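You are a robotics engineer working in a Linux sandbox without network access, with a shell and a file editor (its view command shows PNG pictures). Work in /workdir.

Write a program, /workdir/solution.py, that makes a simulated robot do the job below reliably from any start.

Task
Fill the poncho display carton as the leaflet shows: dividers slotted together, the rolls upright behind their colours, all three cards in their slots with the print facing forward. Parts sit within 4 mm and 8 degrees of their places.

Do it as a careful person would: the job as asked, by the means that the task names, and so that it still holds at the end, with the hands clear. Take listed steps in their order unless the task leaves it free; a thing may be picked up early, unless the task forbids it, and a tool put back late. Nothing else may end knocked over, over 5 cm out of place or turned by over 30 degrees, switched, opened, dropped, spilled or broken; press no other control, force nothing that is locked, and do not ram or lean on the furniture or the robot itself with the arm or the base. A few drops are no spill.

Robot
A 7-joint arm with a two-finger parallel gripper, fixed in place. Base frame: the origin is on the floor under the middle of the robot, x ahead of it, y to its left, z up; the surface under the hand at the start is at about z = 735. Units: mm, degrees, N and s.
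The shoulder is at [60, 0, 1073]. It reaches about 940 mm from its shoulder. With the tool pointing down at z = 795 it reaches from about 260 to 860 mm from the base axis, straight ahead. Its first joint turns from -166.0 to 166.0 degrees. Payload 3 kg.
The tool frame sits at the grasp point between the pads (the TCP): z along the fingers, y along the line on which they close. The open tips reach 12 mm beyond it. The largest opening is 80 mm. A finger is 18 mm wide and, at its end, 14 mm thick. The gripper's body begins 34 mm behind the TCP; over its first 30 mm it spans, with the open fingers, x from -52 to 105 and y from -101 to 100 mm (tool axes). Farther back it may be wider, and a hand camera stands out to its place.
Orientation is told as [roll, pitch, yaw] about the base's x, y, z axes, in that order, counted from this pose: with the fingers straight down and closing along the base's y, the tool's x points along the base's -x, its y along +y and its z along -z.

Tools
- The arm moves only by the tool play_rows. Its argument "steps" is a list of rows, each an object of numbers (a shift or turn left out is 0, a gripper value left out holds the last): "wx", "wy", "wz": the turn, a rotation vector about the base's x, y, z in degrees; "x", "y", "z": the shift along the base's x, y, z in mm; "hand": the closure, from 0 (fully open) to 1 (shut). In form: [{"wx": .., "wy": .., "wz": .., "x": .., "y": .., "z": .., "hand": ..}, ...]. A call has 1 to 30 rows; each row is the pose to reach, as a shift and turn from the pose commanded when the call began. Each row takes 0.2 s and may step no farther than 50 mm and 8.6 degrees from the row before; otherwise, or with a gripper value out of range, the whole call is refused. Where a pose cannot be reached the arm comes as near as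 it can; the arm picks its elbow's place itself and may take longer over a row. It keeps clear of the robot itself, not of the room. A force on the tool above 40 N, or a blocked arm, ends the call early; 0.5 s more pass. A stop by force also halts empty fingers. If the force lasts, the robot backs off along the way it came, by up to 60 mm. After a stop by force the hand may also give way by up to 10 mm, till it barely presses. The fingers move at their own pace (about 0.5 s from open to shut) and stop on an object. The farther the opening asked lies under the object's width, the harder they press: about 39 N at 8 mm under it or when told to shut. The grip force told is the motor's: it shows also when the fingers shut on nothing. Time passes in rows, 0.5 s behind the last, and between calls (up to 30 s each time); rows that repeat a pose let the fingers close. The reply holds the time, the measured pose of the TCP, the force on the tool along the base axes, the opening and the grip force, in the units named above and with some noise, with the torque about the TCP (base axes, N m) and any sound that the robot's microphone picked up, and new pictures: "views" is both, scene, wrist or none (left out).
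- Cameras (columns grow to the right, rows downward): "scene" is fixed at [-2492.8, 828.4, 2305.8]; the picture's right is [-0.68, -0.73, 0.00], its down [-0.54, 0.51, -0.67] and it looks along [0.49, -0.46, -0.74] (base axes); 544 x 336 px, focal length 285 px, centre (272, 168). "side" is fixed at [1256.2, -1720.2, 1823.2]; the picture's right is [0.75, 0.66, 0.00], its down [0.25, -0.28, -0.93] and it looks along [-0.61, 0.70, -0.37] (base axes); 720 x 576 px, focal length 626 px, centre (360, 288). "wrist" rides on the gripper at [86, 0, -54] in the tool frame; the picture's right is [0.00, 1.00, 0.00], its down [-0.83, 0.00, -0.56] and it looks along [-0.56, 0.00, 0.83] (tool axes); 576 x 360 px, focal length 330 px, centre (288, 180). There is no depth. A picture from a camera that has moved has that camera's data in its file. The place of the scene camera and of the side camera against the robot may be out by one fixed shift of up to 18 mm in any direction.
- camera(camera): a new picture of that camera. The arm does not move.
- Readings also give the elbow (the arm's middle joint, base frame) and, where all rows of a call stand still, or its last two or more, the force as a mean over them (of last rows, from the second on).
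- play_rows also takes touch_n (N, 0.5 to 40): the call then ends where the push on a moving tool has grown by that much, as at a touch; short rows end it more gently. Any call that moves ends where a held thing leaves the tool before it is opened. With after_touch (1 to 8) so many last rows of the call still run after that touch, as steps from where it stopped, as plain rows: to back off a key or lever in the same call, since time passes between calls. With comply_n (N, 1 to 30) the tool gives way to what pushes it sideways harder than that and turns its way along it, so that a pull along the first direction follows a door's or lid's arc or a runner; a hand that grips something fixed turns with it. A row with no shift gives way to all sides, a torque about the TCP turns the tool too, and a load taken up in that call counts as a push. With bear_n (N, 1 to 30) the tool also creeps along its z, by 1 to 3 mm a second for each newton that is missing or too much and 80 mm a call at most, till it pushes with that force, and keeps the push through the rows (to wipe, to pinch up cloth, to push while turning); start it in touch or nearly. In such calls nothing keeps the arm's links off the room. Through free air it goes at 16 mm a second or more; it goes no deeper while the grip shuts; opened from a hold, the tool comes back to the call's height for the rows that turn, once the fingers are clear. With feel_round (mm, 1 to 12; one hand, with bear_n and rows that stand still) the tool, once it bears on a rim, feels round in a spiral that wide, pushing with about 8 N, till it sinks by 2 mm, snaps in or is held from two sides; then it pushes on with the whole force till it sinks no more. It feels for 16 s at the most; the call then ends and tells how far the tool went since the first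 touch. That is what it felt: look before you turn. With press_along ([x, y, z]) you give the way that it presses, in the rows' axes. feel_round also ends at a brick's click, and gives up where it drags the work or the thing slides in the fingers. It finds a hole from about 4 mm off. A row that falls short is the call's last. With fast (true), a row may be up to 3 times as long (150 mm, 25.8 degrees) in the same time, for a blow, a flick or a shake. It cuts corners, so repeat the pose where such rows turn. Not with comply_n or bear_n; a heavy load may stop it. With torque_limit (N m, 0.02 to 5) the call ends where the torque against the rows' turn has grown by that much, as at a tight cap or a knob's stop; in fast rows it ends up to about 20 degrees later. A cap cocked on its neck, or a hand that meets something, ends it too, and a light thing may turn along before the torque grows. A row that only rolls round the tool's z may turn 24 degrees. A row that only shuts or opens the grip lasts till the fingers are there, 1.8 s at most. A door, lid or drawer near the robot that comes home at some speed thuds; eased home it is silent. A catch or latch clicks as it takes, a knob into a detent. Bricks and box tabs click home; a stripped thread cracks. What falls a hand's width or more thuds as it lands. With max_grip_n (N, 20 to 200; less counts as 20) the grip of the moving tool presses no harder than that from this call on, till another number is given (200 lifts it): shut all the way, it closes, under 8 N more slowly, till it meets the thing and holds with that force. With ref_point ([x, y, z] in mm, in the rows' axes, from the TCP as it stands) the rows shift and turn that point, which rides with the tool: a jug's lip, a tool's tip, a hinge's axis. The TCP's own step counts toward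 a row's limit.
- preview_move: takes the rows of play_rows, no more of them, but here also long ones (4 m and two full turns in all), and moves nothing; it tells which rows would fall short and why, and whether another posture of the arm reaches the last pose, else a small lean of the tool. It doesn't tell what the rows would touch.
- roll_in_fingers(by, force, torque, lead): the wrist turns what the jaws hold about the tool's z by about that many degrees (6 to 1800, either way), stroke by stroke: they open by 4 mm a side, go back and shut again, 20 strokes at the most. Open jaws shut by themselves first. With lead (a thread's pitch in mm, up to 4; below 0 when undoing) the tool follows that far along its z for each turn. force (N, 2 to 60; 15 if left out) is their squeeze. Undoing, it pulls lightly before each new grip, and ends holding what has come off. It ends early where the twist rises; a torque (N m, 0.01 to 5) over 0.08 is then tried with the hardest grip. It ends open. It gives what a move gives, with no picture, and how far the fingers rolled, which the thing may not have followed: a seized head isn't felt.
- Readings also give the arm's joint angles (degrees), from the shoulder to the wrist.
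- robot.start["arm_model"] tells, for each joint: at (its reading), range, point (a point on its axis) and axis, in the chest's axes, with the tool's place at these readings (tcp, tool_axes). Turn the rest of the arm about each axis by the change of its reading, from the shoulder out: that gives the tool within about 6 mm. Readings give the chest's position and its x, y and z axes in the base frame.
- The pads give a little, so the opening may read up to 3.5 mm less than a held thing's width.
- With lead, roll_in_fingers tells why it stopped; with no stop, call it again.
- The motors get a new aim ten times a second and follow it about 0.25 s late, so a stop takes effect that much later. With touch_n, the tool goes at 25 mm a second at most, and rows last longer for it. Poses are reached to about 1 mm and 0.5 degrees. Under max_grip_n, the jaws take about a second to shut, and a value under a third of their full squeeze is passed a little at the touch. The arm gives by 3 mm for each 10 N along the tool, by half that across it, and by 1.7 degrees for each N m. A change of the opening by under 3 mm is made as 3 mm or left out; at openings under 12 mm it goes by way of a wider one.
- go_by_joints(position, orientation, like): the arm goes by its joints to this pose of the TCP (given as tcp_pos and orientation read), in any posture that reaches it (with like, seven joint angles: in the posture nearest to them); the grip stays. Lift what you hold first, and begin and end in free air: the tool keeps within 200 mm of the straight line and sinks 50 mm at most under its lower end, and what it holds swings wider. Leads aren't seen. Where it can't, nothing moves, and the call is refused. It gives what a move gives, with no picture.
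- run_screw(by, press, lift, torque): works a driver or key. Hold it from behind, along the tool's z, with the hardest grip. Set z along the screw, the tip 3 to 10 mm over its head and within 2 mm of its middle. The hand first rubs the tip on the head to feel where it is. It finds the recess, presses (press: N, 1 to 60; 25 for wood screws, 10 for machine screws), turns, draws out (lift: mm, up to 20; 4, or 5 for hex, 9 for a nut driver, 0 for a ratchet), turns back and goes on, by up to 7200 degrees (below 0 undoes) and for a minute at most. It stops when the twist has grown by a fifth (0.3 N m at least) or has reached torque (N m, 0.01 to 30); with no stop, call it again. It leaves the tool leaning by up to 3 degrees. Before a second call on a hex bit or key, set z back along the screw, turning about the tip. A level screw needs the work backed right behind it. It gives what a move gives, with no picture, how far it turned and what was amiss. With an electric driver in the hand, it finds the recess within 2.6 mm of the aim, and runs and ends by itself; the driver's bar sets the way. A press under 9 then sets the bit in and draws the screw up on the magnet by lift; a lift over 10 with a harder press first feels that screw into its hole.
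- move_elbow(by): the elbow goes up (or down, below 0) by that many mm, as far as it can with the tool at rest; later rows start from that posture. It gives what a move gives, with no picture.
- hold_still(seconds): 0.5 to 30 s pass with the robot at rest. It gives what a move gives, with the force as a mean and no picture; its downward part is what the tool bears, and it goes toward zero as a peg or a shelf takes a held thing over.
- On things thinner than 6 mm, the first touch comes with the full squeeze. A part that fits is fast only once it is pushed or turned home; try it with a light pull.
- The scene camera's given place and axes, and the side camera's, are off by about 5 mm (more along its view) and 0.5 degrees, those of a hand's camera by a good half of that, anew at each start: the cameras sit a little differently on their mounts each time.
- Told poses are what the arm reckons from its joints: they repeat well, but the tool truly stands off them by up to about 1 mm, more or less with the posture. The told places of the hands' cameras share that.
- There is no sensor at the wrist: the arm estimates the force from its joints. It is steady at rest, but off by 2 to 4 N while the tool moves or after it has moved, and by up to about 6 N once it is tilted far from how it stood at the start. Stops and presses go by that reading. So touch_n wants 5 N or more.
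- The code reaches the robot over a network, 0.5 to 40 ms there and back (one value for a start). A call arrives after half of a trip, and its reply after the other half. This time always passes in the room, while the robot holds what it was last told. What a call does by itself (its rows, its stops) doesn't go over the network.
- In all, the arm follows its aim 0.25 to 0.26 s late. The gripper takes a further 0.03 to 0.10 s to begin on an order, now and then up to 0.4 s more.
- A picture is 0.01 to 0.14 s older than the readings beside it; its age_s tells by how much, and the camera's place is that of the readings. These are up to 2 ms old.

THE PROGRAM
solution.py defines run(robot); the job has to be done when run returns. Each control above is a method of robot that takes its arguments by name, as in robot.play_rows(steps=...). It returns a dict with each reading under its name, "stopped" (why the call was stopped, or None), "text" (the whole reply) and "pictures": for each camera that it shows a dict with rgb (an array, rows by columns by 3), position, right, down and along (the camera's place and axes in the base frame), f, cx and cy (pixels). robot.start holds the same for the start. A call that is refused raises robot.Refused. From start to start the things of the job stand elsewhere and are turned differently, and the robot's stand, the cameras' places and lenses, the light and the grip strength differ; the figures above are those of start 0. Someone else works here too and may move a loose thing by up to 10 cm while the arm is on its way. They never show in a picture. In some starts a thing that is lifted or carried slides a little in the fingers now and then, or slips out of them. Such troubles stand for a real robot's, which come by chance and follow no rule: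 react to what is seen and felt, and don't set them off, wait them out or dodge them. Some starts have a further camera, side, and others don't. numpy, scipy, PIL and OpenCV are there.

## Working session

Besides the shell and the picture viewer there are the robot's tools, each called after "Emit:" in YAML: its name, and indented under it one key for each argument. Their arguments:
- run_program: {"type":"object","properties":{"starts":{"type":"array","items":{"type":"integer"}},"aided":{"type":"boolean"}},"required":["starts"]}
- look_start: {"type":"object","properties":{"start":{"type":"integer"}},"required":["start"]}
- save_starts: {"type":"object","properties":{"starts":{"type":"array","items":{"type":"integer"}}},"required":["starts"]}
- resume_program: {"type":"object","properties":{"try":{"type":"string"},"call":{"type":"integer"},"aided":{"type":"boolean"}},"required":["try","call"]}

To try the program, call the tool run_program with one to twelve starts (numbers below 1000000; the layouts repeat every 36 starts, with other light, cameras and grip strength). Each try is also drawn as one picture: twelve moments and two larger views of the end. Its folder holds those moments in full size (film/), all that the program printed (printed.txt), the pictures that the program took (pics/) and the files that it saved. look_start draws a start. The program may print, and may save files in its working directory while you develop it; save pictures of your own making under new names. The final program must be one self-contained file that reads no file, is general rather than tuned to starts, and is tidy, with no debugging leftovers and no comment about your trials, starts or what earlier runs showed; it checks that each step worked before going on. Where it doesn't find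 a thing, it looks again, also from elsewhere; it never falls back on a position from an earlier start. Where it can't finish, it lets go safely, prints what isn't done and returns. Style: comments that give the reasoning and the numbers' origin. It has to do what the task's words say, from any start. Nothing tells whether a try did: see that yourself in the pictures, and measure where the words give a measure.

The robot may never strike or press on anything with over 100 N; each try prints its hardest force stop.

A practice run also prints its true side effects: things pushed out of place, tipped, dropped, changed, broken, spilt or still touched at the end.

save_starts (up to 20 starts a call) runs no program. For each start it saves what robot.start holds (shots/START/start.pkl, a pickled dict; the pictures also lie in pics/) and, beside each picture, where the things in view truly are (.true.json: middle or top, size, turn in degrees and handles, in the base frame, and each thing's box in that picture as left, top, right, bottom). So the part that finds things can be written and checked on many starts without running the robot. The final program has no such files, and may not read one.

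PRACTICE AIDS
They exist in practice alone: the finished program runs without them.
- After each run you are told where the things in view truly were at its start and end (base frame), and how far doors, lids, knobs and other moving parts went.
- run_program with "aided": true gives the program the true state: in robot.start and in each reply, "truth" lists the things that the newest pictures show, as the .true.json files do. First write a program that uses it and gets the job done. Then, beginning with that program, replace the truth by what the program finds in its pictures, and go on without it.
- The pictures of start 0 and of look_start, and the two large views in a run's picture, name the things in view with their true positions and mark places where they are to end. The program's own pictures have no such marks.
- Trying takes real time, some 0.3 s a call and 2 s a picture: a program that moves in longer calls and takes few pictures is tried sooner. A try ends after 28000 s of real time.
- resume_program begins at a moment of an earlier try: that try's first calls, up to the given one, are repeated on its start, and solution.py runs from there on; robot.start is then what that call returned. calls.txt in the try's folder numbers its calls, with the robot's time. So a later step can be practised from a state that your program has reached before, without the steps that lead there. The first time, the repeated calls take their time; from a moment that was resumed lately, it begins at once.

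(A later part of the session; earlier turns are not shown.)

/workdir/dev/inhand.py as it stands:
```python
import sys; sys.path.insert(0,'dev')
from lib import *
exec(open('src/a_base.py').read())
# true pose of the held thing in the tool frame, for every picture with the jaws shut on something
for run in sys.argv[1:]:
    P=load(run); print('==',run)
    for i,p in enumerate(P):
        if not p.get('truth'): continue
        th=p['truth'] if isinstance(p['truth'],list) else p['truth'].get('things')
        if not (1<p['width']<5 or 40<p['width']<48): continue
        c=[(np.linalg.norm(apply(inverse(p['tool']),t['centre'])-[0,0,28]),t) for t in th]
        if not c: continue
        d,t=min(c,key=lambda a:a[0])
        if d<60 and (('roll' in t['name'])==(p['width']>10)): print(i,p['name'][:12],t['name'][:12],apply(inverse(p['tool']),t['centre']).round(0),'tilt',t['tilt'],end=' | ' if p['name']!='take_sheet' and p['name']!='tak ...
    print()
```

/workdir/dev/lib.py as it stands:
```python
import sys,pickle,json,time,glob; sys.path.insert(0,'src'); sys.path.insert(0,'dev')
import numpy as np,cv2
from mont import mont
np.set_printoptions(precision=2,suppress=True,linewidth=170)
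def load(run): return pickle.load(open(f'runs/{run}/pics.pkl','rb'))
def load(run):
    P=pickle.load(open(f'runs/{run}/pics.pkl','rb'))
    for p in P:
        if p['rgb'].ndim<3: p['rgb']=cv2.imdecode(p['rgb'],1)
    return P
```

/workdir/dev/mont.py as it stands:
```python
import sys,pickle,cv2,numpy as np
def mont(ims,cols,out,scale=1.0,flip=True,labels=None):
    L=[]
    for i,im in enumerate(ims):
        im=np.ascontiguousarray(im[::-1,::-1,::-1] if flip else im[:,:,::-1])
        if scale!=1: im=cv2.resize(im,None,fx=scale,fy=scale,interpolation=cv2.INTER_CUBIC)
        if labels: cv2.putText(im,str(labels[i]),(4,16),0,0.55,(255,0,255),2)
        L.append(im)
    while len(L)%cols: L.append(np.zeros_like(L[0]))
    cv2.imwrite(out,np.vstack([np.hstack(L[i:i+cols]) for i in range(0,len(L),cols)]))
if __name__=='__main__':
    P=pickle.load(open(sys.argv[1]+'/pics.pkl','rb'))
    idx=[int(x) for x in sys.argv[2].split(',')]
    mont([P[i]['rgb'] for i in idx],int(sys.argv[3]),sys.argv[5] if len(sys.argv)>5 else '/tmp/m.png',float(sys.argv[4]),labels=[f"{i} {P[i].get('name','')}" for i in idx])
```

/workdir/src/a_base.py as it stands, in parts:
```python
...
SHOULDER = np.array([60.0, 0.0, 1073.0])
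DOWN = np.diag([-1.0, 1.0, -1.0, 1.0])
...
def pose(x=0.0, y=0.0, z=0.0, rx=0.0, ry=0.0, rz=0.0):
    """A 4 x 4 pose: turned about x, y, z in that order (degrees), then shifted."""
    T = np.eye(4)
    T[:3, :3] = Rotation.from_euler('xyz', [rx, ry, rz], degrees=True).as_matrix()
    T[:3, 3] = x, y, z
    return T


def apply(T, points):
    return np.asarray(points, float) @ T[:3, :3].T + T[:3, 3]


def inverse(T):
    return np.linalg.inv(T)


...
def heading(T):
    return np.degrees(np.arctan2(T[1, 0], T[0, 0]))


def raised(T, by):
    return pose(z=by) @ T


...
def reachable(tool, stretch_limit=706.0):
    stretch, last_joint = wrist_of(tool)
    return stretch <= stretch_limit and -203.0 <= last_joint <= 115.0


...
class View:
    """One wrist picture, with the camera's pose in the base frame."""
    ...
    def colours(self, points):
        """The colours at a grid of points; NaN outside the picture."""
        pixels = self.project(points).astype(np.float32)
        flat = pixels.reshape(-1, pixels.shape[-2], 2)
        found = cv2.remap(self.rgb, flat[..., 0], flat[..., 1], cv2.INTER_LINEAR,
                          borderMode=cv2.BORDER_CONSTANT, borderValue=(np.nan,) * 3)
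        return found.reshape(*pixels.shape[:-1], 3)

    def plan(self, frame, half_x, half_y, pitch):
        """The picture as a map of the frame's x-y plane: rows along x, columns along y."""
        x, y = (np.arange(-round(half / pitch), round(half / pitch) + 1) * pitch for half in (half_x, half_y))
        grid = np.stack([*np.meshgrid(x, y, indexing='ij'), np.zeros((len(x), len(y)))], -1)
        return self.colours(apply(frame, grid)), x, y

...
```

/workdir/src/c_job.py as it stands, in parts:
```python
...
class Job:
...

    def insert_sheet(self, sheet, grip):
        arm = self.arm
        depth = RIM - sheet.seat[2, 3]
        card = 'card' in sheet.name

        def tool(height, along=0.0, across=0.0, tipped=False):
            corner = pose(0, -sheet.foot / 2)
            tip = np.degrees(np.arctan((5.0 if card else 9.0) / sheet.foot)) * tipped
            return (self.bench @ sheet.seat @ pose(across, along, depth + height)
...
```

```bash
cd /workdir; python3 dev/inhand.py 012_start4 012_start5 012_start6 | sed 's/insert_sheet/ins/g; s/take_sheet/take/g; s/divider//g; s/ poncho//g' | cut -c1-4000; for s in 4 5 6; do grep -E '##|STOP|sound' runs/012_start$s/log.txt | grep -v -E 'File|\^|touch$|## track|## grip' | cut -c1-120 | tr '\n' ';' | sed 's/## //g'; echo; echo; done
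```

```text
== 012_start4
12 take long  [-34.   0.  24.] tilt 1 |* 13 take long  [-35.   0.  24.] tilt 0 |* 14 ins long  [-35.   1.  24.] tilt 0 | 15 ins long  [-35.   1.  24.] tilt 3 | 16 ins long  [-35.   0.  24.] tilt 0 | 17 ins long  [-35.   0.  24.] tilt 0 | 20 take long  [-34.   0.  24.] tilt 1 |* 21 take long  [-34.   0.  24.] tilt 0 |* 22 ins long  [-34.   0.  25.] tilt 0 | 23 ins long  [-34.   0.  25.] tilt 2 | 24 ins long  [-34.   0.  24.] tilt 0 | 25 ins long  [-34.   0.  24.] tilt 1 | 28 take short divide [ 0.  1. 25.] tilt 1 |* 29 take short divide [ 0.  1. 24.] tilt 0 |* 30 ins short divide [-0. -1. 31.] tilt 0 | 31 ins short divide [ 0. -1. 31.] tilt 3 | 32 ins short divide [-0. -0. 31.] tilt 4 | 33 ins short divide [-0. -0. 31.] tilt 1 | 34 ins short divide [-0. -0. 31.] tilt 4 | 35 ins short divide [-1. -1. 31.] tilt 1 | 36 ins short divide [ 0. -1. 31.] tilt 0 | 39 take short divide [ 1.  0. 24.] tilt 1 |* 40 take short divide [ 1.  0. 25.] tilt 1 |* 41 ins short divide [ 0. -0. 25.] tilt 0 | 42 ins short divide [-0. -1. 24.] tilt 3 | 43 ins short divide [ 1. -1. 25.] tilt 0 | 44 ins short divide [ 1.  0. 25.] tilt 1 | 47 take short divide [-0.  0. 24.] tilt 3 |* 48 take short divide [-0. -0. 24.] tilt 3 |* 49 ins short divide [-1. -0. 26.] tilt 0 | 50 ins short divide [-0. -1. 27.] tilt 3 | 51 ins short divide [ 0. -0. 27.] tilt 0 | 52 ins short divide [-0. -0. 27.] tilt 0 | 54 take_roll yellow ponch [-0.  0. 31.] tilt 1 |* 55 fit_roll_at yellow ponch [-0.  1. 31.] tilt 1 | 56 fit_roll yellow ponch [-0.  0. 32.] tilt 1 | 58 take_roll yellow ponch [-0.  0. 32.] tilt 0 |* 59 fit_roll_at yellow ponch [-0.  0. 31.] tilt 0 | 60 fit_roll yellow ponch [ 0.  0. 32.] tilt 0 | 62 take_roll yellow ponch [-0.  1. 31.] tilt 0 |* 63 fit_roll_at yellow ponch [-0.  1.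 30.] tilt 0 | 64 fit_roll yellow ponch [ 0.  0. 31.] tilt 0 | 66 take_roll red r [-1. -0. 31.] tilt 0 |* 67 fit_roll_at red r [-1.  0. 31.] tilt 0 | 68 fit_roll red r [-1.  1. 31.] tilt 0 | 70 take_roll red r [ 1.  1. 31.] tilt 1 |* 71 fit_roll_at red r [ 1.  1. 32.] tilt 1 | 72 fit_roll red r [ 1.  0. 32.] tilt 1 | 74 take_roll red r [-0.  1. 32.] tilt 1 |* 75 fit_roll_at red r [-0.  0. 31.] tilt 1 | 76 fit_roll red r [-1.  0. 31.] tilt 1 | 78 take_roll blue  [-0.  1. 31.] tilt 0 |* 79 fit_roll_at blue  [-0. -0. 31.] tilt 0 | 80 fit_roll blue  [ 0.  0. 31.] tilt 0 | 82 take_roll blue  [ 0.  0. 32.] tilt 0 |* 83 fit_roll_at blue  [ 1.  0. 31.] tilt 0 | 84 fit_roll blue  [ 1.  0. 31.] tilt 0 | 86 take_roll blue  [ 0.  0. 31.] tilt 1 |* 87 fit_roll_at blue  [-0.  1. 32.] tilt 1 | 88 fit_roll blue  [ 0.  0. 31.] tilt 1 | 90 take_roll green [ 0.  0. 32.] tilt 1 |* 91 fit_roll_at green [ 1.  1. 32.] tilt 1 | 92 fit_roll green [ 0.  0. 32.] tilt 1 | 98 take_roll green [ 0.  1. 32.] tilt 0 |* 99 fit_roll_at green [-0. -0. 32.] tilt 0 | 100 fit_roll green [ 1. -0. 31.] tilt 0 | 
== 012_start5
12 take long  [-36.   1.  24.] tilt 0 |* 13 take long  [-36.   1.  24.] tilt 0 |* 14 ins long  [-36.  -0.  24.] tilt 0 | 15 ins long  [-36.  -0.  24.] tilt 2 | 16 ins long  [-36.  -0.  24.] tilt 0 | 17 ins long  [-36.  -0.  24.] tilt 0 | 20 take long  [-35.   0.  24.] tilt 1 |* 21 take long  [-36.   0.  24.] tilt 0 |* 22 ins long  [-36.  -0.  24.] tilt 0 | 23 ins long  [-35.  -0.  24.] tilt 2 | 24 ins long  [-36.  -0.  24.] tilt 0 | 25 ins long  [-36.   0.  24.] tilt 0 | 28 take short divide [-0.  0. 24.] tilt 0 |* 29 take short divide [-0.  0. 24.] tilt 0 |* 30 ins short divide [ 1.  0. 29.] tilt 0 | 31 ins short divide [-0.  0. 29.] tilt 3 | 32 ins short divide [ 0.  1. 29.] tilt 0 | 33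 ins short divide [ 1.  0. 29.] tilt 0 | 36 take short divide [-0. -0. 24.] tilt 0 |* 37 take short divide [ 0.  0. 24.] tilt 0 |* 38 ins short divide [ 0.  0. 24.] tilt 0 | 39 ins short divide [-0.  0. 24.] tilt 3 | 40 ins short divide [-1.  0. 24.] tilt 0 | 41 ins short divide [ 1.  0. 24.] tilt 0 | 44 take short divide [-0.  0. 24.] tilt 3 |* 45 take short divide [-0.  1. 24.] tilt 3 |* 46 ins short divide [ 0.  1. 24.] tilt 0 | 47 ins short divide [-0.  0. 24.] tilt 3 | 48 ins short divide [ 0.  0. 24.] tilt 0 | 49 ins short divide [ 0.  0. 24.] tilt 0 | 51 take_roll yellow ponch [-0.  1. 31.] tilt 0 |* 52 fit_roll_at yellow ponch [-0.  0. 31.] tilt 0 | 53 fit_roll yellow ponch [ 0.  0. 31.] tilt 0 | 55 take_roll yellow ponch [ 0.  1. 31.] tilt 0 |* 56 fit_roll_at yellow ponch [ 1. -0. 31.] tilt 0 | 57 fit_roll yellow ponch [ 1.  0. 31.] tilt 0 | 59 take_roll yellow ponch [-1.  0. 31.] tilt 0 |* 63 take_roll red r [-0.  0. 31.] tilt 0 |* 64 fit_roll_at red r [ 0.  0. 31.] tilt 0 | 65 fit_roll red r [ 1.  1. 31.] tilt 0 | 67 take_roll red r [ 0.  0. 31.] tilt 0 |* 68 fit_roll_at red r [ 1.  0. 31.] tilt 0 | 69 fit_roll red r [ 0.  0. 31.] tilt 0 | 71 take_roll red r [-1.  0. 31.] tilt 0 |* 72 fit_roll_at red r [-1. -0. 31.] tilt 1 | 73 fit_roll red r [-1. -0. 31.] tilt 0 | 75 take_roll blue  [ 0.  0. 32.] tilt 0 |* 76 fit_roll_at blue  [-0. -0. 32.] tilt 0 | 77 fit_roll blue  [-0.  0. 31.] tilt 0 | 79 take_roll blue  [-0. -0. 31.] tilt 0 |* 80 fit_roll_at blue  [ 0.  1. 32.] tilt 0 | 81 fit_roll blue  [-0.  1. 31.] tilt 0 | 83 take_roll blue  [-1.  1. 31.] tilt 0 |* 84 fit_roll_at blue  [ 0.  0. 31.] tilt 0 | 85 fit_roll blue  [ 0.  1. 31.] tilt 0 | 87 take_roll green [-1.  0. 30.] tilt 0 |* 88 fit_roll_at green [-1.  0. 31.] tilt 0 | 89 fit_roll green [-1.  1. 31.] tilt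 0 | 95 take_roll green [-0.  0. 31.] tilt 0 |* 96 fit_roll_at green [-0.  0. 31.] tilt 0 | 97 fit_roll green [-0.  1. 31.] tilt 0 | 
== 012_start6
12 take long  [-35.   0.  24.] tilt 1 |* 13 take long  [-35.   0.  24.] tilt 0 |* 14 ins long  [-35.   0.  24.] tilt 0 | 15 ins long  [-35.  -0.  24.] tilt 2 | 16 ins long  [-35.  -1.  23.] tilt 1 | 17 ins long  [-35.   0.  24.] tilt 0 | 20 take long  [-35.  -0.  24.] tilt 0 |* 21 take long  [-35.   0.  25.] tilt 0 |* 22 ins long  [-36.  -0.  24.] tilt 0 | 23 ins long  [-35.   0.  24.] tilt 2 | 24 ins long  [-36.   0.  24.] tilt 0 | 25 ins long  [-36.   0.  24.] tilt 0 | 28 take short divide [-1.  0. 24.] tilt 0 |* 29 take short divide [-0.  0. 25.] tilt 0 |* 30 ins short divide [ 0. -0. 24.] tilt 0 | 31 ins short divide [-0. -0. 24.] tilt 3 | 32 ins short divide [-0. -0. 24.] tilt 0 | 33 ins short divide [-0. -0. 24.] tilt 0 | 36 take short divide [ 0. -0. 23.] tilt 0 |* 37 take short divide [-1.  0. 24.] tilt 0 |* 38 ins short divide [-0. -0. 24.] tilt 0 | 39 ins short divide [-1.  0. 24.] tilt 3 | 40 ins short divide [-0.  0. 23.] tilt 0 | 41 ins short divide [-0. -0. 23.] tilt 0 | 44 take short divide [ 0. -0. 24.] tilt 4 |* 45 take short divide [-0.  0. 23.] tilt 4 |* 46 ins short divide [-1.  0. 24.] tilt 0 | 47 ins short divide [-0. -1. 24.] tilt 3 | 48 ins short divide [-0.  0. 24.] tilt 0 | 49 ins short divide [-0. -0. 24.] tilt 0 | 51 take_roll yellow ponch [-0.  1. 30.] tilt 1 |* 52 fit_roll_at yellow ponch [-1.  0. 31.] tilt 0 | 53 fit_roll yellow ponch [-1.  0. 31.] tilt 0 | 55 take_roll yellow ponch [-0.  1. 31.] tilt 0 |* 56 fit_roll_at yellow ponch [-1. -0. 31.] tilt 1 | 57 fit_roll yellow ponch [-1.  0. 32.] tilt 1 | 59 take_roll yellow ponch [-0.  0. 31.] tilt 0 |* 60 fit_roll_at yellow ponch [-1. -0. 31.] tilt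 0 | 61 fit_roll yellow ponch [-0.  0. 31.] tilt 0 | 63 take_roll red r [-0.  1. 31.] tilt 0 |* 64 fit_roll_at red r [-1.  0. 31.] tilt 0 | 65 fit_roll red r [-0.  0. 31.] tilt 0 | 67 take_roll red r [-1.  1. 31.] tilt 0 |* 68 fit_roll_at red r [-1.  0. 31.] tilt 0 | 69 fit_roll red r [-1.  0. 30.] tilt 0 | 71 take_roll red r [ 0.  0. 31.] tilt 0 |* 72 fit_roll_at red r [-0.  0. 31.] tilt 0 | 73 fit_roll red r [-1.  0. 31.] tilt 0 | 75 take_roll blue  [-0.  0. 30.] tilt 0 |* 76 fit_roll_at blue  [-1.  0. 31.] tilt 0 | 77 fit_roll blue  [-1.  0. 31.] tilt 0 | 79 take_roll blue  [-1.  1. 31.] tilt 1 |* 80 fit_roll_at blue  [-1.  1. 31.] tilt 1 | 81 fit_roll blue  [-0.  1. 31.] tilt 1 | 83 take_roll blue  [ 0.  1. 31.] tilt 1 |* 84 fit_roll_at blue  [ 0.  0. 31.] tilt 0 | 85 fit_roll blue  [ 0.  1. 30.] tilt 0 | 87 take_roll green [-0.  0. 31.] tilt 1 |* 88 fit_roll_at green [-1.  0. 31.] tilt 1 | 89 fit_roll green [-1.  1. 30.] tilt 1 | 95 take_roll green [ 0. -0. 31.] tilt 0 |* 96 fit_roll_at green [ 0.  0. 30.] tilt 0 | 97 fit_roll green [-0.  1. 31.] tilt 0 | 
cal 8 0.17 [-2.74 -0.91  1.25] [470.53 470.44 746.51] 45.09;rack [0.41 0.52 0.  ] 0.38;rolls 12;sheet long divider [-1.24  0.57  0.  ] 0.38;held -0.04;seated long divider [ 0.69 -1.32  0.3 ] [-0.9, 0.4, 3.1];sheet long divider [-1.12  0.21  0.  ] 0.37;held 0.24;seated long divider [ 0.04 -0.34 -0.08] [-2.4, -0.6, 2.5];sheet short divider [-0.99 -0.28  0.  ] 0.40;held -3.55;missed short divider 0;seated short divider [ 0.4  -0.62 33.21] [-0.8, 0.7, 2.5];sheet short divider [-0.94 -0.34  0.  ] 0.39;held -2.70;seated short divider [ 0.01 -0.42 26.2 ] [-1.5, -0.3, 1.1];sheet short divider [-1.44 -0.32  0.  ] 0.38;held 0.08;seated short divider [ 0.64 -0.88  1.99] [-0.4, -0.2, 0.6];roll yellow [-0.02  0.08  0.  ];placed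 yellow [53.07 79.86 84.99] [-1.7, 0.5, 1.8];roll yellow [ 0.18 -0.65  0.  ];placed yellow [ 0.6  80.35 84.79] [-0.1, 0.2, 0.8];roll yellow [ 0.59 -0.11  0.  ];placed yellow [-52.88  80.02  84.39] [-1.0, 0.8, 0.8];roll red [0.14 0.21 0.  ];placed red [53.71 26.12 93.29] [-1.5, 0.3, 2.4];roll red [ 0.68 -0.16  0.  ];placed red [ 0.47 26.5  96.49] [-1.6, -0.6, 2.1];roll red [0.59 0.13 0.  ];placed red [-52.54  25.82  99.59] [-1.8, -0.4, 2.1];roll blue [ 0.14 -0.38  0.  ];placed blue [ 53.6  -26.64  95.49] [-2.0, 0.7, 3.3];roll blue [0.39 0.23 0.  ];placed blue [  0.47 -26.41  85.39] [-1.5, 0.2, 1.8];roll blue [ 0.56 -0.18  0.  ];placed blue [-52.78 -26.3   84.69] [-1.0, -1.0, 1.8];roll green [0.25 0.18 0.  ];placed green [ 53.45 -79.32  85.49] [-1.9, -0.9, 0.8];roll green [0.44 0.24 0.  ];placed green [  0.62 -79.61  84.99] [-2.2, 0.1, 1.1];roll green [ 0.41 -0.04  0.  ];placed green [-52.36 -79.08  84.79] [-0.9, 0.9, 1.6];sheet header card [ 7.99 -2.07  0.  ] 0.44;Traceback (most recent call last):;

cal 8 0.17 [-2.07  2.42 -2.45] [470.31 470.13 745.87] 44.94;rack [-0.12 -0.04  0.  ] 0.47;rolls 12;sheet long divider [-0.71 -0.23  0.  ] 0.56;held 0.64;seated long divider [-0.4  -1.09  0.  ] [-1.4, -2.8, 1.6];sheet long divider [-0.79 -0.05  0.  ] 0.54;held -0.96;seated long divider [ 0.25 -1.33 -0.04] [0.0, -1.8, 0.1];sheet short divider [-0.96  0.03  0.  ] 0.55;held 0.88;seated short divider [-0.84 -0.78  4.8 ] [0.7, -0.2, -0.4];sheet short divider [-0.96 -0.12  0.  ] 0.47;held -0.05;seated short divider [ 0.34 -0.14 -0.2 ] [0.9, -0.8, 0.7];sheet short divider [-0.99 -0.25  0.  ] 0.45;held 0.69;seated short divider [ 0.02 -1.4  -0.4 ] [-3.0, -0.2, 1.4];roll yellow [ 0.07 -0.04  0.  ];placed yellow [53.35 80.16 85.23] [-1.8, -1.7, 1.6];roll yellow [ 0.58 -0.06  0.  ];placed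 yellow [ 0.95 79.72 85.03] [0.7, -2.0, 0.7];roll yellow [0.22 0.04 0.  ];193 t=288.7 fit_roll/look_at/go  p=[  23.63 -270.45  196.43] F=[-0.2, -1.6, -0.6] w=13.3 g=0.0 q3=2.5 STOP: stopped in r;placed yellow [-53.2   79.87  77.03] [-1.6, -1.2, 0.5];roll red [0.14 0.1  0.  ];placed red [53.73 26.48 84.93] [-2.0, -0.7, 0.5];roll red [ 0.31 -0.03  0.  ];placed red [-0.22 26.76 84.93] [-0.9, -0.1, 1.4];roll red [0.1  0.02 0.  ];placed red [-53.05  26.95  84.43] [0.0, -0.7, 1.5];roll blue [ 0.19 -0.24  0.  ];placed blue [ 53.5  -26.37  85.23] [-0.6, -0.8, 0.6];roll blue [ 0.31 -0.05  0.  ];placed blue [ -0.03 -25.98  85.33] [-0.7, -1.8, 2.7];roll blue [0.52 0.14 0.  ];placed blue [-52.66 -26.81  84.63] [-1.8, -2.8, 0.5];roll green [ 0.36 -0.13  0.  ];placed green [ 53.38 -79.59  84.63] [0.8, -2.6, 0.9];roll green [ 0.08 -0.12  0.  ];placed green [  0.21 -78.82  85.23] [-1.1, -1.7, 0.3];roll green [0.4  0.31 0.  ];placed green [-53.06 -79.85  85.23] [0.3, -1.5, 2.1];sheet header card [ 8.28 -1.4   0.  ] 0.51;Traceback (most recent call last):;

cal 8 0.14 [ 0.94  1.36 -0.22] [364.38 434.64 745.76] 44.97;rack [-0.16 -0.05  0.  ] 0.44;rolls 12;sheet long divider [-1.06 -0.09  0.  ] 0.46;held 3.03;seated long divider [ 0.9  -0.89 -0.27] [0.7, -0.4, 0.5];sheet long divider [-0.99 -0.25  0.  ] 0.46;held 0.19;seated long divider [ 0.6  -0.55 -0.04] [0.8, -0.1, 2.1];sheet short divider [-0.91 -0.2   0.  ] 0.57;held -1.49;seated short divider [ 0.16 -1.06 -0.2 ] [0.1, -0.7, 1.4];sheet short divider [-1.14  0.1   0.  ] 0.54;held -0.77;seated short divider [ 0.35 -1.3   0.1 ] [0.1, 0.4, 1.2];sheet short divider [-0.63  0.04  0.  ] 0.57;held -0.55;seated short divider [ 0.26 -1.33 -0.22] [-0.6, 0.9, 0.4];roll yellow [-0.17 -0.23  0.  ];placed yellow [53.15 79.76 84.74] [-0.8, -0.4, 1.0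];roll yellow [ 0.21 -0.93  0.  ];placed yellow [-0.1  79.46 85.04] [-0.2, -0.6, 1.7];roll yellow [ 0.15 -0.31  0.  ];placed yellow [-52.48  79.4   84.64] [-0.1, 0.6, 1.5];roll red [-0.11 -0.17  0.  ];placed red [52.79 26.47 85.04] [0.2, 0.8, 0.2];roll red [ 0.4  -0.41  0.  ];placed red [-0.08 26.75 84.64] [-0.3, -0.7, 2.1];roll red [0.17 0.28 0.  ];placed red [-52.21  26.4   84.94] [-0.6, 0.4, 0.5];roll blue [-0.05 -0.66  0.  ];placed blue [ 53.45 -26.62  84.74] [-1.2, -0.6, 1.8];roll blue [-0.01  0.22  0.  ];placed blue [ -0.05 -26.51  84.74] [-0.4, -0.6, 0.6];roll blue [0.41 0.02 0.  ];placed blue [-52.88 -26.89  84.54] [-0.1, -1.1, 1.4];roll green [ 0.19 -0.28  0.  ];placed green [ 53.42 -80.03  85.14] [0.8, -0.5, 1.2];roll green [0.25 0.28 0.  ];placed green [  0.06 -79.18  84.74] [-1.2, 0.1, 2.0];roll green [ 0.56 -0.07  0.  ];placed green [-52.55 -79.72  84.84] [-0.6, -0.4, 0.5];sheet header card [ 8.23 -1.48  0.  ] 0.45;held -0.42;seated header card [ 1.09 -3.14 16.58] [0.6, -1.7, 1.4];sheet ONE SIZE card [-2.3  0.2  0. ] 0.60;held -2.18;missed ONE SIZE card 0;missed ONE SIZE card 0.60;seated ONE SIZE card [-0.93 -0.29  6.31] [0.0, -0.1, 0.0];pressed 1.54;sheet NEW card [-2.05  0.15  0.  ] 0.60;held -2.68;missed NEW card 0;missed NEW card 0.60;missed NEW card -0.60;missed NEW card 1.20;missed NEW card -1.20;missed NEW card 1.80;missed NEW card -1.80;Traceback (most recent call last):;
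```

```bash
cd /workdir; grep -A4 -B8 -E '^193 ' runs/012_start5/log.txt | cut -c1-330; grep -B3 -A1 'Traceback' runs/012_start5/log.txt | cut -c1-200; cat > /tmp/t.py <<'EOF'
import sys; sys.path.insert(0,'dev')
from lib import *
exec(open('src/a_base.py').read()+open('src/b_find.py').read())
P=load('011_start0')
rack=P[9]['bench']@pose(-155,275)
ims=[]
for i in (106,114,95):
    p=P[i]; v=View(p,p['mount'])
    c,x,y=v.plan(rack@pose(225,0,10),70,90,0.2)
    im=np.nan_to_num(c)[::-1,::-1].clip(0,255).astype(np.uint8).copy()
    for u in (172,224,268): im[int((295-u)*5),::8]=(255,0,255)
    ims.append(im)
cv2.imwrite('/tmp/m.png',np.hstack(ims[:2])[...,::-1])
EOF
python3 /tmp/t.py;  python3 - <<'EOF'
import sys; sys.path.insert(0,'dev')
from lib import *
ims=[]
for r,I in (('012_start5',(98,99,59,60)),('012_start4',(101,102,30,29)),('012_start1',(13,21)),('012_start3',(14,15))):
    P=load(r); ims+=[P[min(i,len(P)-1)]['rgb'] for i in I]
mont(ims,4,'/tmp/m2.png',0.8)
EOF
```

```text
186 t=279.7 fit_roll/take_roll/go/swing  p=[  23.91 -268.75  229.63] F=[0.1, 0.6, -2.1] w=61.9 g=0.0 q3=1.0
187 t=281.4 fit_roll/take_roll/go  p=[  24.12 -270.52  166.03] F=[-1.2, 0.8, -1.5] w=61.9 g=0.1 q3=1.3
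188 t=282.3 fit_roll/take_roll/look  p=[  24.19 -270.45  166.03] F=[-1.3, 0.8, -1.4] w=61.9 g=0.0 q3=1.3 PIC 58
## roll yellow [0.22 0.04 0.  ]
189 t=283.2 fit_roll/take_roll  p=[  24.05 -270.45  117.43] F=[-0.7, 0.0, -0.7] w=61.9 g=0.1 q3=1.5
190 t=285.2 fit_roll/take_roll {'touch_n': 8} p=[  23.7  -270.09   81.13] F=[-0.8, -0.8, -0.1] w=61.9 g=0.0 q3=1.6
191 t=286.5 fit_roll/take_roll/set_jaws {'max_grip_n': 25} p=[  23.77 -270.16   81.03] F=[-0.7, -0.9, -0.1] w=45.2 g=22.9 q3=1.6
192 t=287.4 fit_roll/take_roll/look  p=[  23.7  -270.09   81.03] F=[-0.8, -0.9, -0.3] w=45.2 g=23.4 q3=1.6 PIC 59
193 t=288.7 fit_roll/look_at/go  p=[  23.63 -270.45  196.43] F=[-0.2, -1.6, -0.6] w=13.3 g=0.0 q3=2.5 STOP: stopped in row 4: the held thing left the tool; the commanded pose is now the measured one
194 t=290.3 fit_roll/look_at/go/swing  p=[-58.42 -57.84 257.03] F=[-2.6, -0.9, -0.4] w=0.0 g=12.9 q3=-8.8
195 t=291.2 fit_roll/look_at/look  p=[-58.42 -58.4  257.33] F=[-2.0, -0.8, -0.3] w=0.0 g=13.4 q3=-8.8 PIC 60
## track 58 [0.38 0.08] 0.03
196 t=293.1 fit_roll  p=[-53.2   79.44 160.03] F=[1.4, -0.2, -2.6] w=0.0 g=13.2 q3=-3.8
360 t=534.8 fit_sheet/take_sheet/go  p=[105.39 235.63 177.73] F=[-0.2, -2.4, -1.2] w=30.4 g=0.0 q3=3.5
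361 t=535.7 fit_sheet/take_sheet/look  p=[105.39 235.63 178.13] F=[-0.1, -2.3, -1.0] w=30.4 g=0.1 q3=3.5 PIC 99
362 t=538.7 fit_sheet/take_sheet {'touch_n': 8} p=[108.01 235.99 133.43] F=[-1.8, -3.1, 0.6] w=30.4 g=0.1 q3=1.9 STOP: stopped in row 3: touch
## Traceback (most recent call last):
  File "solution.py", line 696, in run
```

View /tmp/m.png

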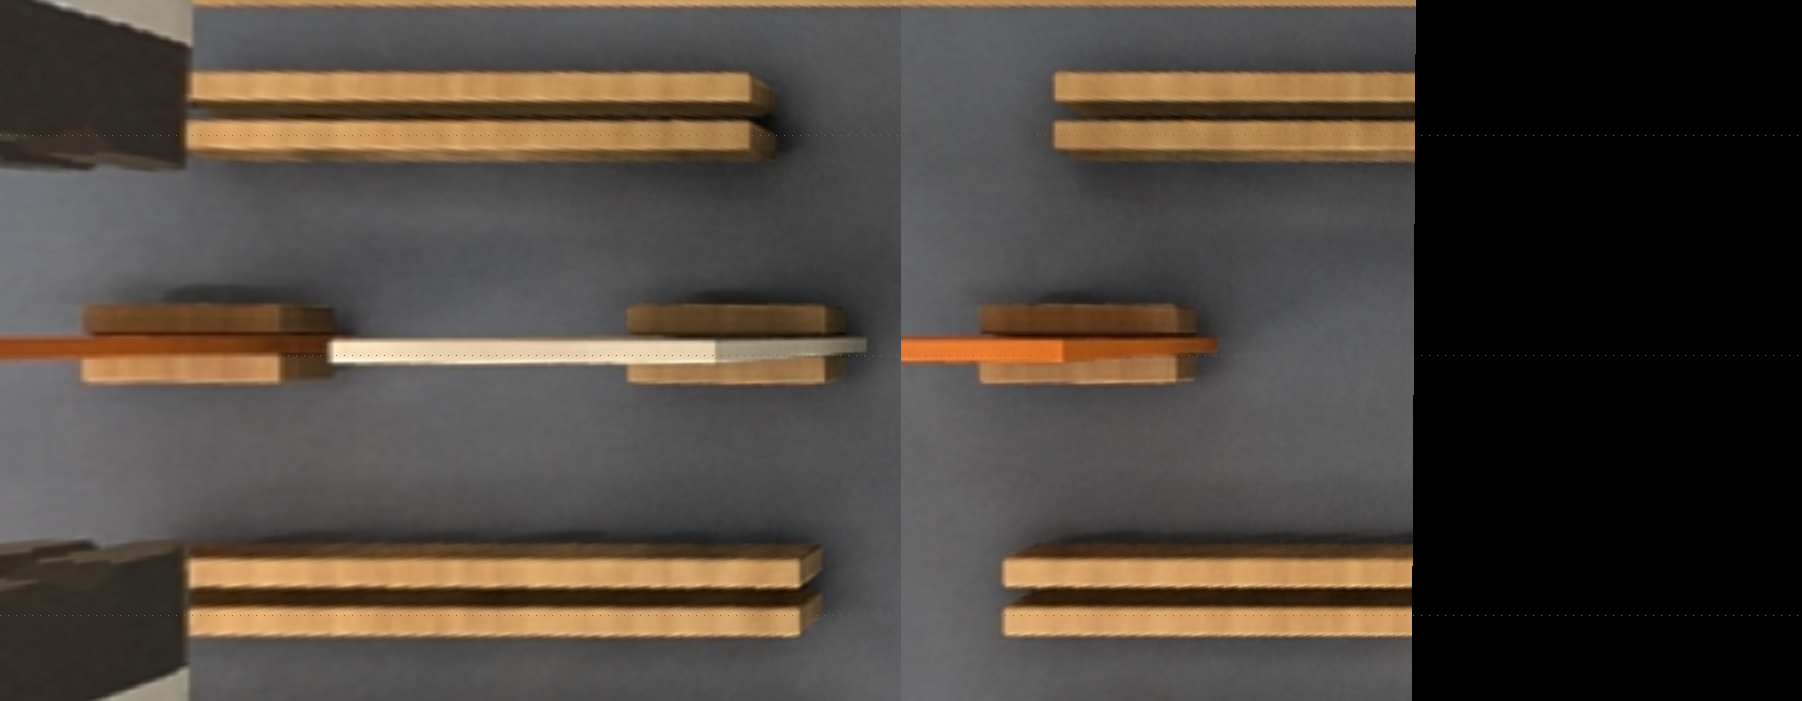

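View /tmp/m2.png

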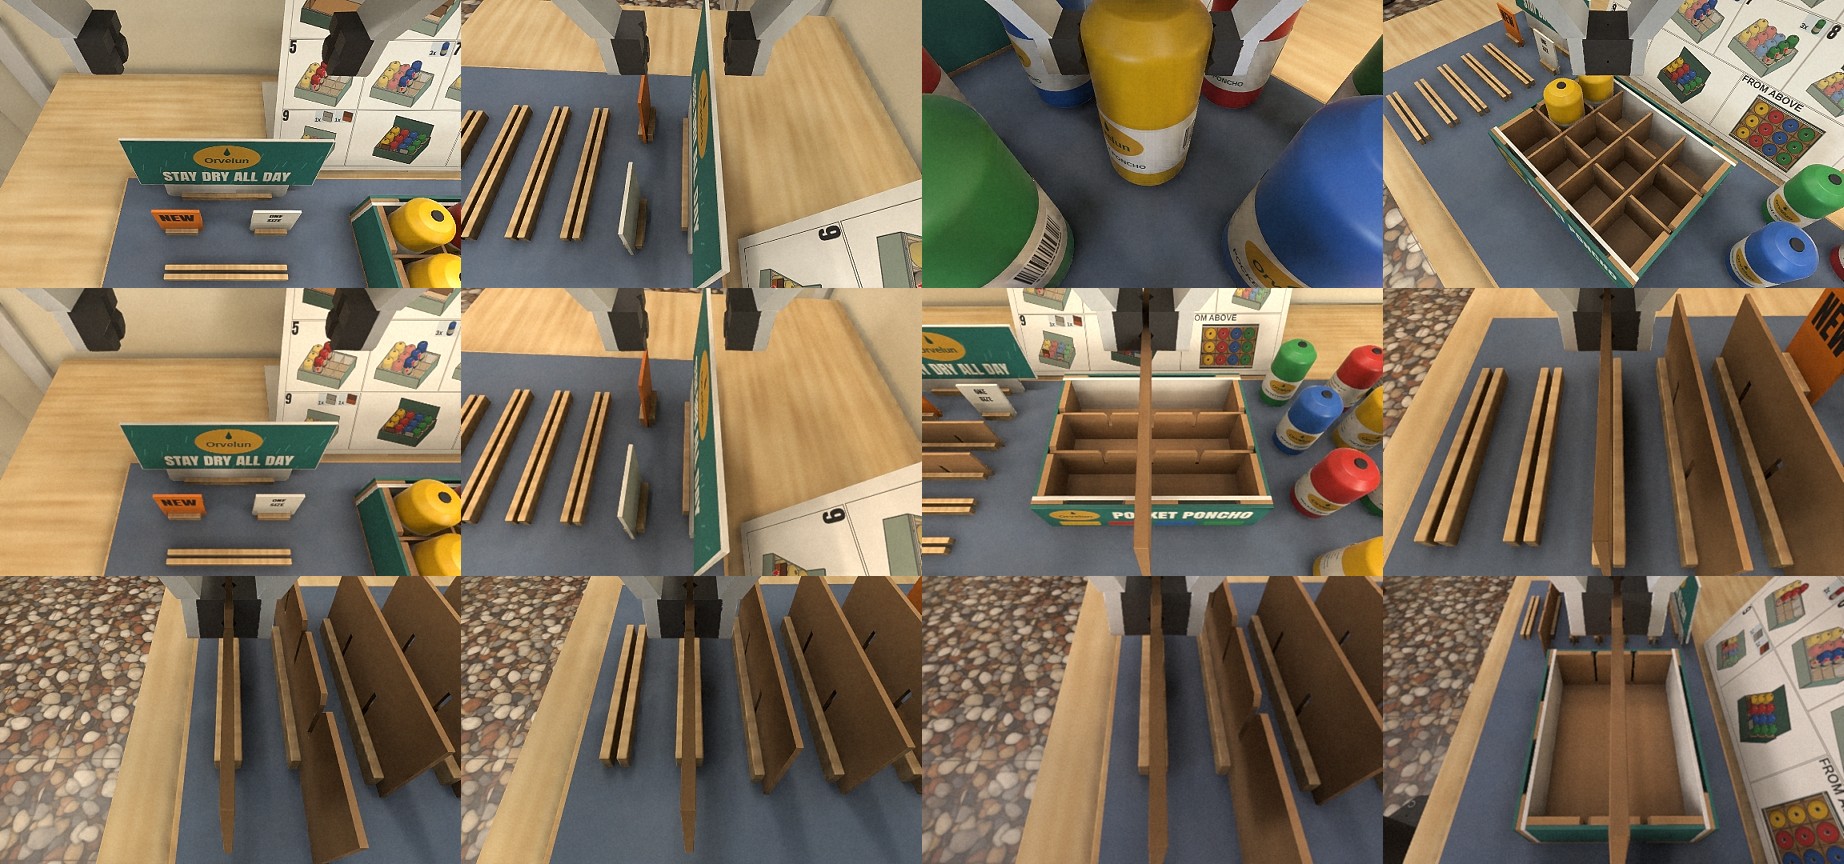

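```bash
cd /workdir; cat > dev/layouts.py <<'EOF'
import json,glob,numpy as np
def layouts():
    out={}
    for s in range(36):
        T={}
        for f in glob.glob(f'/workdir/shots/{s}/pics/*.true.json'):
            for t in json.load(open(f))['things']: T[tuple(t['centre'])]=t
        T=list(T.values())
        L=sorted([t for t in T if t['name']=='long divider'],key=lambda t:t['centre'][0])
        yaw=L[0]['yaw']+90
        b=pose(*L[0]['centre'][:2],746,rz=yaw)@pose(155,-275)
        out[s]=(b,[(t['name'].split()[0],np.array([*t['centre'][:2],746])) for t in T if 'roll' in t['name']],len(L))
    return out
EOF
cat > /tmp/t.py <<'EOF'
import sys; sys.path.insert(0,'dev')
from lib import *
exec(open('src/a_base.py').read()+open('dev/layouts.py').read())
seen=set()
for s,(b,rolls,n) in layouts().items():
    rack=b@pose(-155,275)
    res=[]
    for name,st,h,offs,leans in (('s3',pose(172.5),44,(0,),(-3.5,)),('hdr',pose(271),106,(0,-40,-70),(-3,)),('one',pose(224,-55),58,(0,),(-3,)),('new',pose(224,55),58,(0,-10),(-3,))):
        r=[]
        for off in offs:
            t=next((t for t in range(0,60,2) if any(all(reachable(raised(rack@st@pose(ry=l)@pose(0,off,h,rx=t)@pose(rz=-90)@DOWN,up),708) for up in (0,60,120)) for l in leans)),99)
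            r.append(t)
        res.append(f'{name}{r}')
    fr=[]
    for c,p in rolls+[('g12',apply(b,(103,-190,0)))]:
        az=np.degrees(np.arctan2(p[1],p[0]-60))
        t=next((t for t in range(0,60,2) if all(reachable(raised(pose(*p,rz=az)@pose(z=82,ry=-t)@DOWN,up),708) for up in (0,60,120))),99)
        if t: fr.append((c,t,apply(inverse(b),p)[:2].round(0).tolist()))
    print(s,apply(inverse(b),SHOULDER)[:2].round(0),round(heading(b)),*res,fr)
EOF
python3 /tmp/t.py
```

```text
0 [-572.  -93.] 45 s3[22] hdr[18, 6, 0] one[6] new[28, 26] []
1 [-572.  -93.] 45 s3[22] hdr[18, 6, 0] one[6] new[28, 26] []
2 [-622.  -92.] 45 s3[18] hdr[14, 4, 0] one[0] new[24, 22] []
3 [-622.  -92.] 45 s3[18] hdr[14, 4, 0] one[0] new[24, 22] []
4 [-622.  -42.] 45 s3[8] hdr[2, 0, 0] one[0] new[14, 12] []
5 [-622.  -42.] 45 s3[8] hdr[2, 0, 0] one[0] new[14, 12] []
6 [-523.  -93.] 45 s3[26] hdr[22, 14, 4] one[12] new[32, 30] []
7 [-673.  -42.] 45 s3[2] hdr[99, 32, 24] one[0] new[20, 16] [('red', 2, [89.0, -272.0]), ('green', 18, [118.0, -354.0])]
8 [-622.  -42.] 45 s3[8] hdr[2, 0, 0] one[0] new[14, 12] []
9 [-673.  -42.] 45 s3[2] hdr[99, 32, 24] one[0] new[20, 16] [('red', 6, [103.0, -272.0]), ('green', 14, [103.0, -354.0])]
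10 [-673.  -42.] 45 s3[2] hdr[99, 32, 24] one[0] new[20, 16] [('red', 6, [103.0, -272.0]), ('green', 14, [103.0, -354.0])]
11 [-622.  -42.] 45 s3[8] hdr[2, 0, 0] one[0] new[14, 12] []
12 [-522. -192.] 45 s3[40] hdr[38, 32, 28] one[30] new[42, 42] []
13 [-622. -143.] 45 s3[26] hdr[28, 18, 10] one[12] new[32, 30] []
14 [-572.    8.] 45 s3[2] hdr[0, 0, 0] one[0] new[10, 6] []
15 [-523.  -93.] 45 s3[26] hdr[22, 14, 4] one[12] new[32, 30] []
16 [-673.    8.] 45 s3[0] hdr[30, 18, 10] one[0] new[2, 0] [('red', 10, [103.0, -272.0]), ('green', 26, [115.0, -364.0]), ('g12', 4, [103.0, -190.0])]
17 [-523. -142.] 45 s3[34] hdr[32, 24, 18] one[22] new[38, 36] []
18 [-523.    8.] 45 s3[6] hdr[0, 0, 0] one[0] new[14, 12] []
19 [-673.  -93.] 45 s3[14] hdr[99, 99, 42] one[0] new[99, 40] [('red', 2, [102.0, -272.0]), ('green', 14, [121.0, -356.0])]
20 [-572. -142.] 45 s3[30] hdr[26, 20, 12] one[18] new[34, 34] []
21 [-523.  -93.] 45 s3[26] hdr[22, 14, 4] one[12] new[32, 30] []
22 [-622. -143.] 45 s3[26] hdr[28, 18, 10] one[12] new[32, 30] []
23 [-522. -192.] 45 s3[40] hdr[38, 32, 28] one[30] new[42, 42] []
24 [-622. -143.] 45 s3[26] hdr[28, 18, 10] one[12] new[32, 30] []
25 [-673.  -42.] 45 s3[2] hdr[99, 32, 24] one[0] new[20, 16] [('red', 6, [103.0, -272.0]), ('green', 14, [103.0, -354.0])]
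26 [-522.  -42.] 45 s3[18] hdr[10, 0, 0] one[0] new[24, 22] []
27 [-572.  -93.] 45 s3[22] hdr[18, 6, 0] one[6] new[28, 26] []
28 [-522.  -42.] 45 s3[18] hdr[10, 0, 0] one[0] new[24, 22] []
29 [-572.  -93.] 45 s3[22] hdr[18, 6, 0] one[6] new[28, 26] []
30 [-622.  -92.] 45 s3[18] hdr[14, 4, 0] one[0] new[24, 22] []
31 [-523.  -93.] 45 s3[26] hdr[22, 14, 4] one[12] new[32, 30] []
32 [-555.   50.] 0 s3[0] hdr[0, 0, 0] one[0] new[0, 0] []
33 [-622.  -92.] 45 s3[18] hdr[14, 4, 0] one[0] new[24, 22] []
34 [-555.   50.] 0 s3[0] hdr[0, 0, 0] one[0] new[0, 0] []
35 [-573. -192.] 45 s3[36] hdr[34, 28, 24] one[26] new[40, 38] []
```

```bash
cd /workdir; cat > /tmp/t2.py <<'EOF'
import sys; sys.path.insert(0,'dev')
from lib import *
exec(open('src/a_base.py').read())
def strip(view,tool):
    # profile on the fingers' front face (x=9), z 6..10
    y=np.arange(-6,6.01,0.05); z=np.arange(6,10.1,0.25)
    g=np.stack([np.full((len(z),len(y)),9.0),*np.meshgrid(y,z)],-1)
    lv=np.nan_to_num(view.colours(apply(tool,g))).max(2).mean(0)
    dark=np.percentile(lv,10); 
    on=lv>(dark+lv.max())/2
    c=y[on].mean(); 
    top=np.median(lv[np.abs(y-c)<0.9])
    w=np.clip((lv-dark)/(top-dark)*2-0.5,0,1)
    return (y@w)/w.sum(), w.sum()*0.05, dark, top, lv
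ims=[]
for run in ('012_start3','012_start4','012_start5','012_start6','012_start1'):
    P=load(run); print(run)
    for i,p in enumerate(P):
        if 1<p['width']<5:
            c,w,d,t,lv=strip(View(p,p['mount']),p['tool'])
            top=-54+ (62*3.0/w)
            print(f"{i}:{c:.2f}/{top:.1f}({d:.0f},{t:.0f})",end=' ' if P[min(i+1,len(P)-1)]['width']<5 else '\n')
EOF
python3 /tmp/t2.py
```

```text
012_start3
13:0.28/-14.0(24,93) 14:-0.15/-4.3(30,92) 15:-0.26/-3.3(41,117) 16:-0.11/-3.5(35,115) 17:-0.18/-4.2(33,110) 18:0.20/-4.4(47,133) 19:0.09/-4.1(40,126) 20:-0.43/-6.0(39,120) 012_start4
12:0.74/-5.1(21,77) 13:0.70/-4.5(33,92) 14:0.29/-4.0(41,129) 15:0.22/-4.0(38,132) 16:0.54/-4.3(35,131) 17:0.45/-4.4(29,127)
20:0.28/-6.4(22,86) 21:0.26/-3.5(26,78) 22:-0.00/-2.2(40,127) 23:0.49/-4.5(33,120) 24:0.35/-6.0(31,117) 25:0.05/-5.1(24,119)
28:0.21/-5.2(21,95) 29:0.13/-6.2(26,98) 30:-1.13/-7.2(39,116) 31:-0.92/-5.8(34,93) 32:-0.95/-5.6(35,101) 33:-1.19/-7.6(34,100) 34:-0.95/-2.7(39,106) 35:-0.90/-2.2(37,112) 36:-0.64/-3.3(37,115)
39:0.25/-5.7(24,117) 40:0.55/-4.8(29,113) 41:-0.61/-6.7(40,157) 42:-0.54/-7.5(39,148) 43:-0.49/-8.0(33,126) 44:-0.44/-9.1(38,142)
47:0.51/-5.8(21,96) 48:0.54/-5.9(27,85) 49:-0.37/-4.3(35,136) 50:-0.64/-6.4(34,126) 51:-0.62/-6.6(35,129) 52:-0.20/-4.0(14,140)
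012_start5
12:0.26/-10.2(28,77) 13:-0.26/-2.8(43,82) 14:-0.22/-0.2(43,117) 15:-0.39/-0.3(48,118) 16:-0.40/-0.5(56,126) 17:-0.54/-1.6(30,120)
20:-0.22/-0.7(24,71) 21:-0.13/-12.9(39,86) 22:-0.47/0.9(54,130) 23:-0.37/0.4(44,111) 24:-0.56/-0.6(45,124) 25:-0.23/-0.8(27,110)
28:-0.24/-3.0(27,101) 29:-0.25/-2.5(37,103) 30:0.16/1.8(34,105) 31:0.29/2.8(37,107) 32:0.18/2.2(37,120) 33:0.28/2.2(27,118)
36:-0.19/-1.9(29,114) 37:-0.42/-2.6(35,108) 38:0.16/-2.0(33,123) 39:0.04/-2.2(38,130) 40:0.46/-2.4(35,125) 41:0.27/-3.4(24,162)
44:-0.15/-3.3(25,86) 45:-0.04/-2.3(35,83) 46:0.17/-2.3(35,127) 47:0.42/-2.3(36,123) 48:0.16/-2.9(35,129) 49:0.41/-3.3(15,116)
012_start6
12:0.20/-6.2(22,118) 13:0.35/-4.2(26,123) 14:-0.16/-1.0(33,114) 15:0.03/-1.3(31,120) 16:-0.18/0.0(30,121) 17:0.16/-2.6(25,120)
20:0.07/-3.8(22,105) 21:0.31/-3.1(26,112) 22:-0.35/-1.6(39,129) 23:-0.11/-1.8(31,125) 24:-0.10/-2.0(26,110) 25:-0.15/-1.4(21,113)
28:0.41/-13.1(19,102) 29:-0.02/-8.7(21,88) 30:-1.11/-8.8(25,111) 31:-0.89/-7.3(33,133) 32:-0.98/-7.7(29,121) 33:-0.63/-5.9(6,106)
36:-0.37/-8.1(18,94) 37:0.02/-5.8(23,96) 38:-1.12/-9.2(28,115) 39:-1.38/-13.7(28,129) 40:-1.56/-14.0(25,117) 41:-0.85/-6.2(6,129)
44:-0.11/-7.1(21,93) 45:-0.22/-6.6(24,89) 46:-0.95/-9.2(27,115) 47:-1.67/-14.3(25,122) 48:-1.39/-17.5(28,130) 49:-0.62/-6.2(7,132)
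100:-0.62/-5.5(25,127) 101:-0.21/-5.7(26,129) 102:-0.31/-5.6(47,166) 103:-0.53/-5.8(41,156) 104:-0.46/-3.8(41,157) 105:-0.60/-3.7(43,167)
108:0.06/-2.7(26,115) 109:-0.21/0.7(34,119) 110:0.37/-0.4(36,106) 111:-0.05/-2.0(31,132) 112:-0.08/-2.2(29,128) 113:-0.29/-3.5(30,129) 114:0.46/-6.9(32,135) 115:0.54/-12.3(24,129)
118:0.02/-4.3(29,119) 119:-0.12/-4.3(35,115) 120:-0.60/-5.5(32,81) 121:-0.19/-3.1(31,115) 122:-0.47/-3.9(31,111) 123:-0.49/-3.9(29,105) 124:-0.42/-1.7(31,111) 125:-0.24/-3.2(29,108) 126:-0.25/-4.7(29,104) 127:-0.06/-5.2(31,111) 128:0.01/-4.6(32,112) 012_start1
12:0.19/-4.5(17,65) 13:0.16/-2.2(23,72) 14:0.03/-2.6(33,104) 15:-0.15/-1.6(31,99) 16:-0.20/-1.1(29,96) 17:0.02/-4.2(20,84)
20:0.25/-3.4(19,68) 21:0.14/-3.5(21,66) 22:0.19/-2.4(32,99) 23:0.11/-0.7(26,88) 24:0.03/-0.9(27,87) 25:-0.07/-0.8(30,95) 26:0.20/-2.5(29,95) 27:0.06/-2.0(25,84) 
```

```bash
cd /workdir; cat > /tmp/t2.py <<'EOF'
import sys; sys.path.insert(0,'dev')
from lib import *
exec(open('src/a_base.py').read())
def ang(T): return Rotation.from_matrix(T[:3,:3]).as_rotvec(degrees=True)
for run in ('012_start4','012_start6'):
    P=load(run); print(run)
    ref=None
    for i in (0,1,3,6,7,12,14,28,29,30,31,39,41,42,54):
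        p=P[i]; v=View(p,np.eye(4)); T=inverse(p['tool'])@v.told
        if ref is None: ref=T
        print(i,T[:3,3],ang(T@inverse(ref)),round(heading(p['tool'])),p['f'],p['cx'],p['cy'],p.get('age_s'))
    print(p['position'],p['right'],p['down'])
EOF
python3 /tmp/t2.py
```

```text
012_start4
0 [ 85.54  -0.41 -53.3 ] [ 0.  0. -0.] 165 329.6 288.0 180.0 0.035
1 [ 86.53  -0.73 -53.25] [-0.04 -0.03  0.02] -135 329.6 288.0 180.0 0.043
3 [ 87.   -0.1 -53.1] [-0.01 -0.07 -0.08] -45 329.6 288.0 180.0 0.026
6 [ 86.32   0.52 -53.15] [ 0.09 -0.12 -0.03] 45 329.6 288.0 180.0 0.028
7 [ 86.     0.98 -53.31] [-0.   -0.13  0.  ] 45 329.6 288.0 180.0 0.039
12 [ 86.81   0.12 -53.4 ] [-0.02 -0.13 -0.09] -45 329.6 288.0 180.0 0.02
14 [ 86.86  -0.21 -53.55] [-0.06 -0.05 -0.07] -45 329.6 288.0 180.0 0.043
28 [ 86.76  -0.31 -53.4 ] [-0.01 -0.05 -0.05] -45 329.6 288.0 180.0 0.033
29 [ 86.9   -0.31 -53.3 ] [ 0.   -0.08 -0.03] -45 329.6 288.0 180.0 0.048
30 [ 85.96  -0.65 -53.6 ] [ 0.02  0.02 -0.07] -135 329.6 288.0 180.0 0.041
31 [ 86.25  -0.42 -53.15] [0.   0.04 0.  ] -135 329.6 288.0 180.0 0.042
39 [ 87.24  -0.34 -53.55] [-0.01 -0.05 -0.08] -45 329.6 288.0 180.0 0.029
41 [ 86.2   -0.99 -53.4 ] [-0.03  0.01 -0.05] -135 329.6 288.0 180.0 0.043
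42 [ 86.35  -0.78 -53.47] [ 0.01 -0.04  0.01] -135 329.6 288.0 180.0 0.044
54 [ 86.8   -0.7  -53.25] [-0.03 -0.03 -0.02] -90 329.6 288.0 180.0 0.04
[505.3 148.1 880.8] [-1. -0.  0.] [-0.    0.83  0.56]
012_start6
0 [ 85.7   -0.27 -53.3 ] [0. 0. 0.] 165 329.6 288.0 180.0 0.113
1 [ 85.87  -0.64 -53.7 ] [-0.04 -0.01 -0.05] -135 329.6 288.0 180.0 0.089
3 [ 87.    -0.19 -53.4 ] [-0.04 -0.17 -0.09] -45 329.6 288.0 180.0 0.093
6 [ 86.58   0.73 -53.5 ] [ 0.09 -0.11 -0.07] 45 329.6 288.0 180.0 0.096
7 [ 86.     0.78 -53.73] [-0.01 -0.1   0.03] 45 329.6 288.0 180.0 0.101
12 [ 86.9   -0.18 -53.3 ] [-0.03 -0.13 -0.06] -45 329.6 288.0 180.0 0.099
14 [ 86.83  -0.2  -53.4 ] [-0.07 -0.14 -0.  ] -45 329.6 288.0 180.0 0.111
28 [ 86.6   -0.06 -53.45] [-0.05 -0.11 -0.02] -45 329.6 288.0 180.0 0.113
29 [ 86.95  -0.13 -53.35] [-0.06 -0.11  0.02] -45 329.6 288.0 180.0 0.089
30 [ 85.98  -0.79 -53.5 ] [-0.11 -0.07 -0.05] -135 329.6 288.0 180.0 0.098
31 [ 85.95  -0.6  -53.44] [-0.09  0.01 -0.03] -135 329.6 288.0 180.0 0.107
39 [ 86.23  -0.53 -53.23] [-0.02 -0.04  0.02] -135 329.6 288.0 180.0 0.114
41 [ 85.98  -0.74 -53.25] [-0.11 -0.05 -0.01] -135 329.6 288.0 180.0 0.113
42 [ 85.94  -0.55 -53.7 ] [-0.11 -0.02  0.  ] -135 329.6 288.0 180.0 0.112
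54 [ 86.9   -0.35 -53.4 ] [-0.03 -0.13  0.03] -91 329.6 288.0 180.0 0.108
[513.1  -2.4 964.9] [-1.    0.01 -0.  ] [0.01 0.83 0.56]
```

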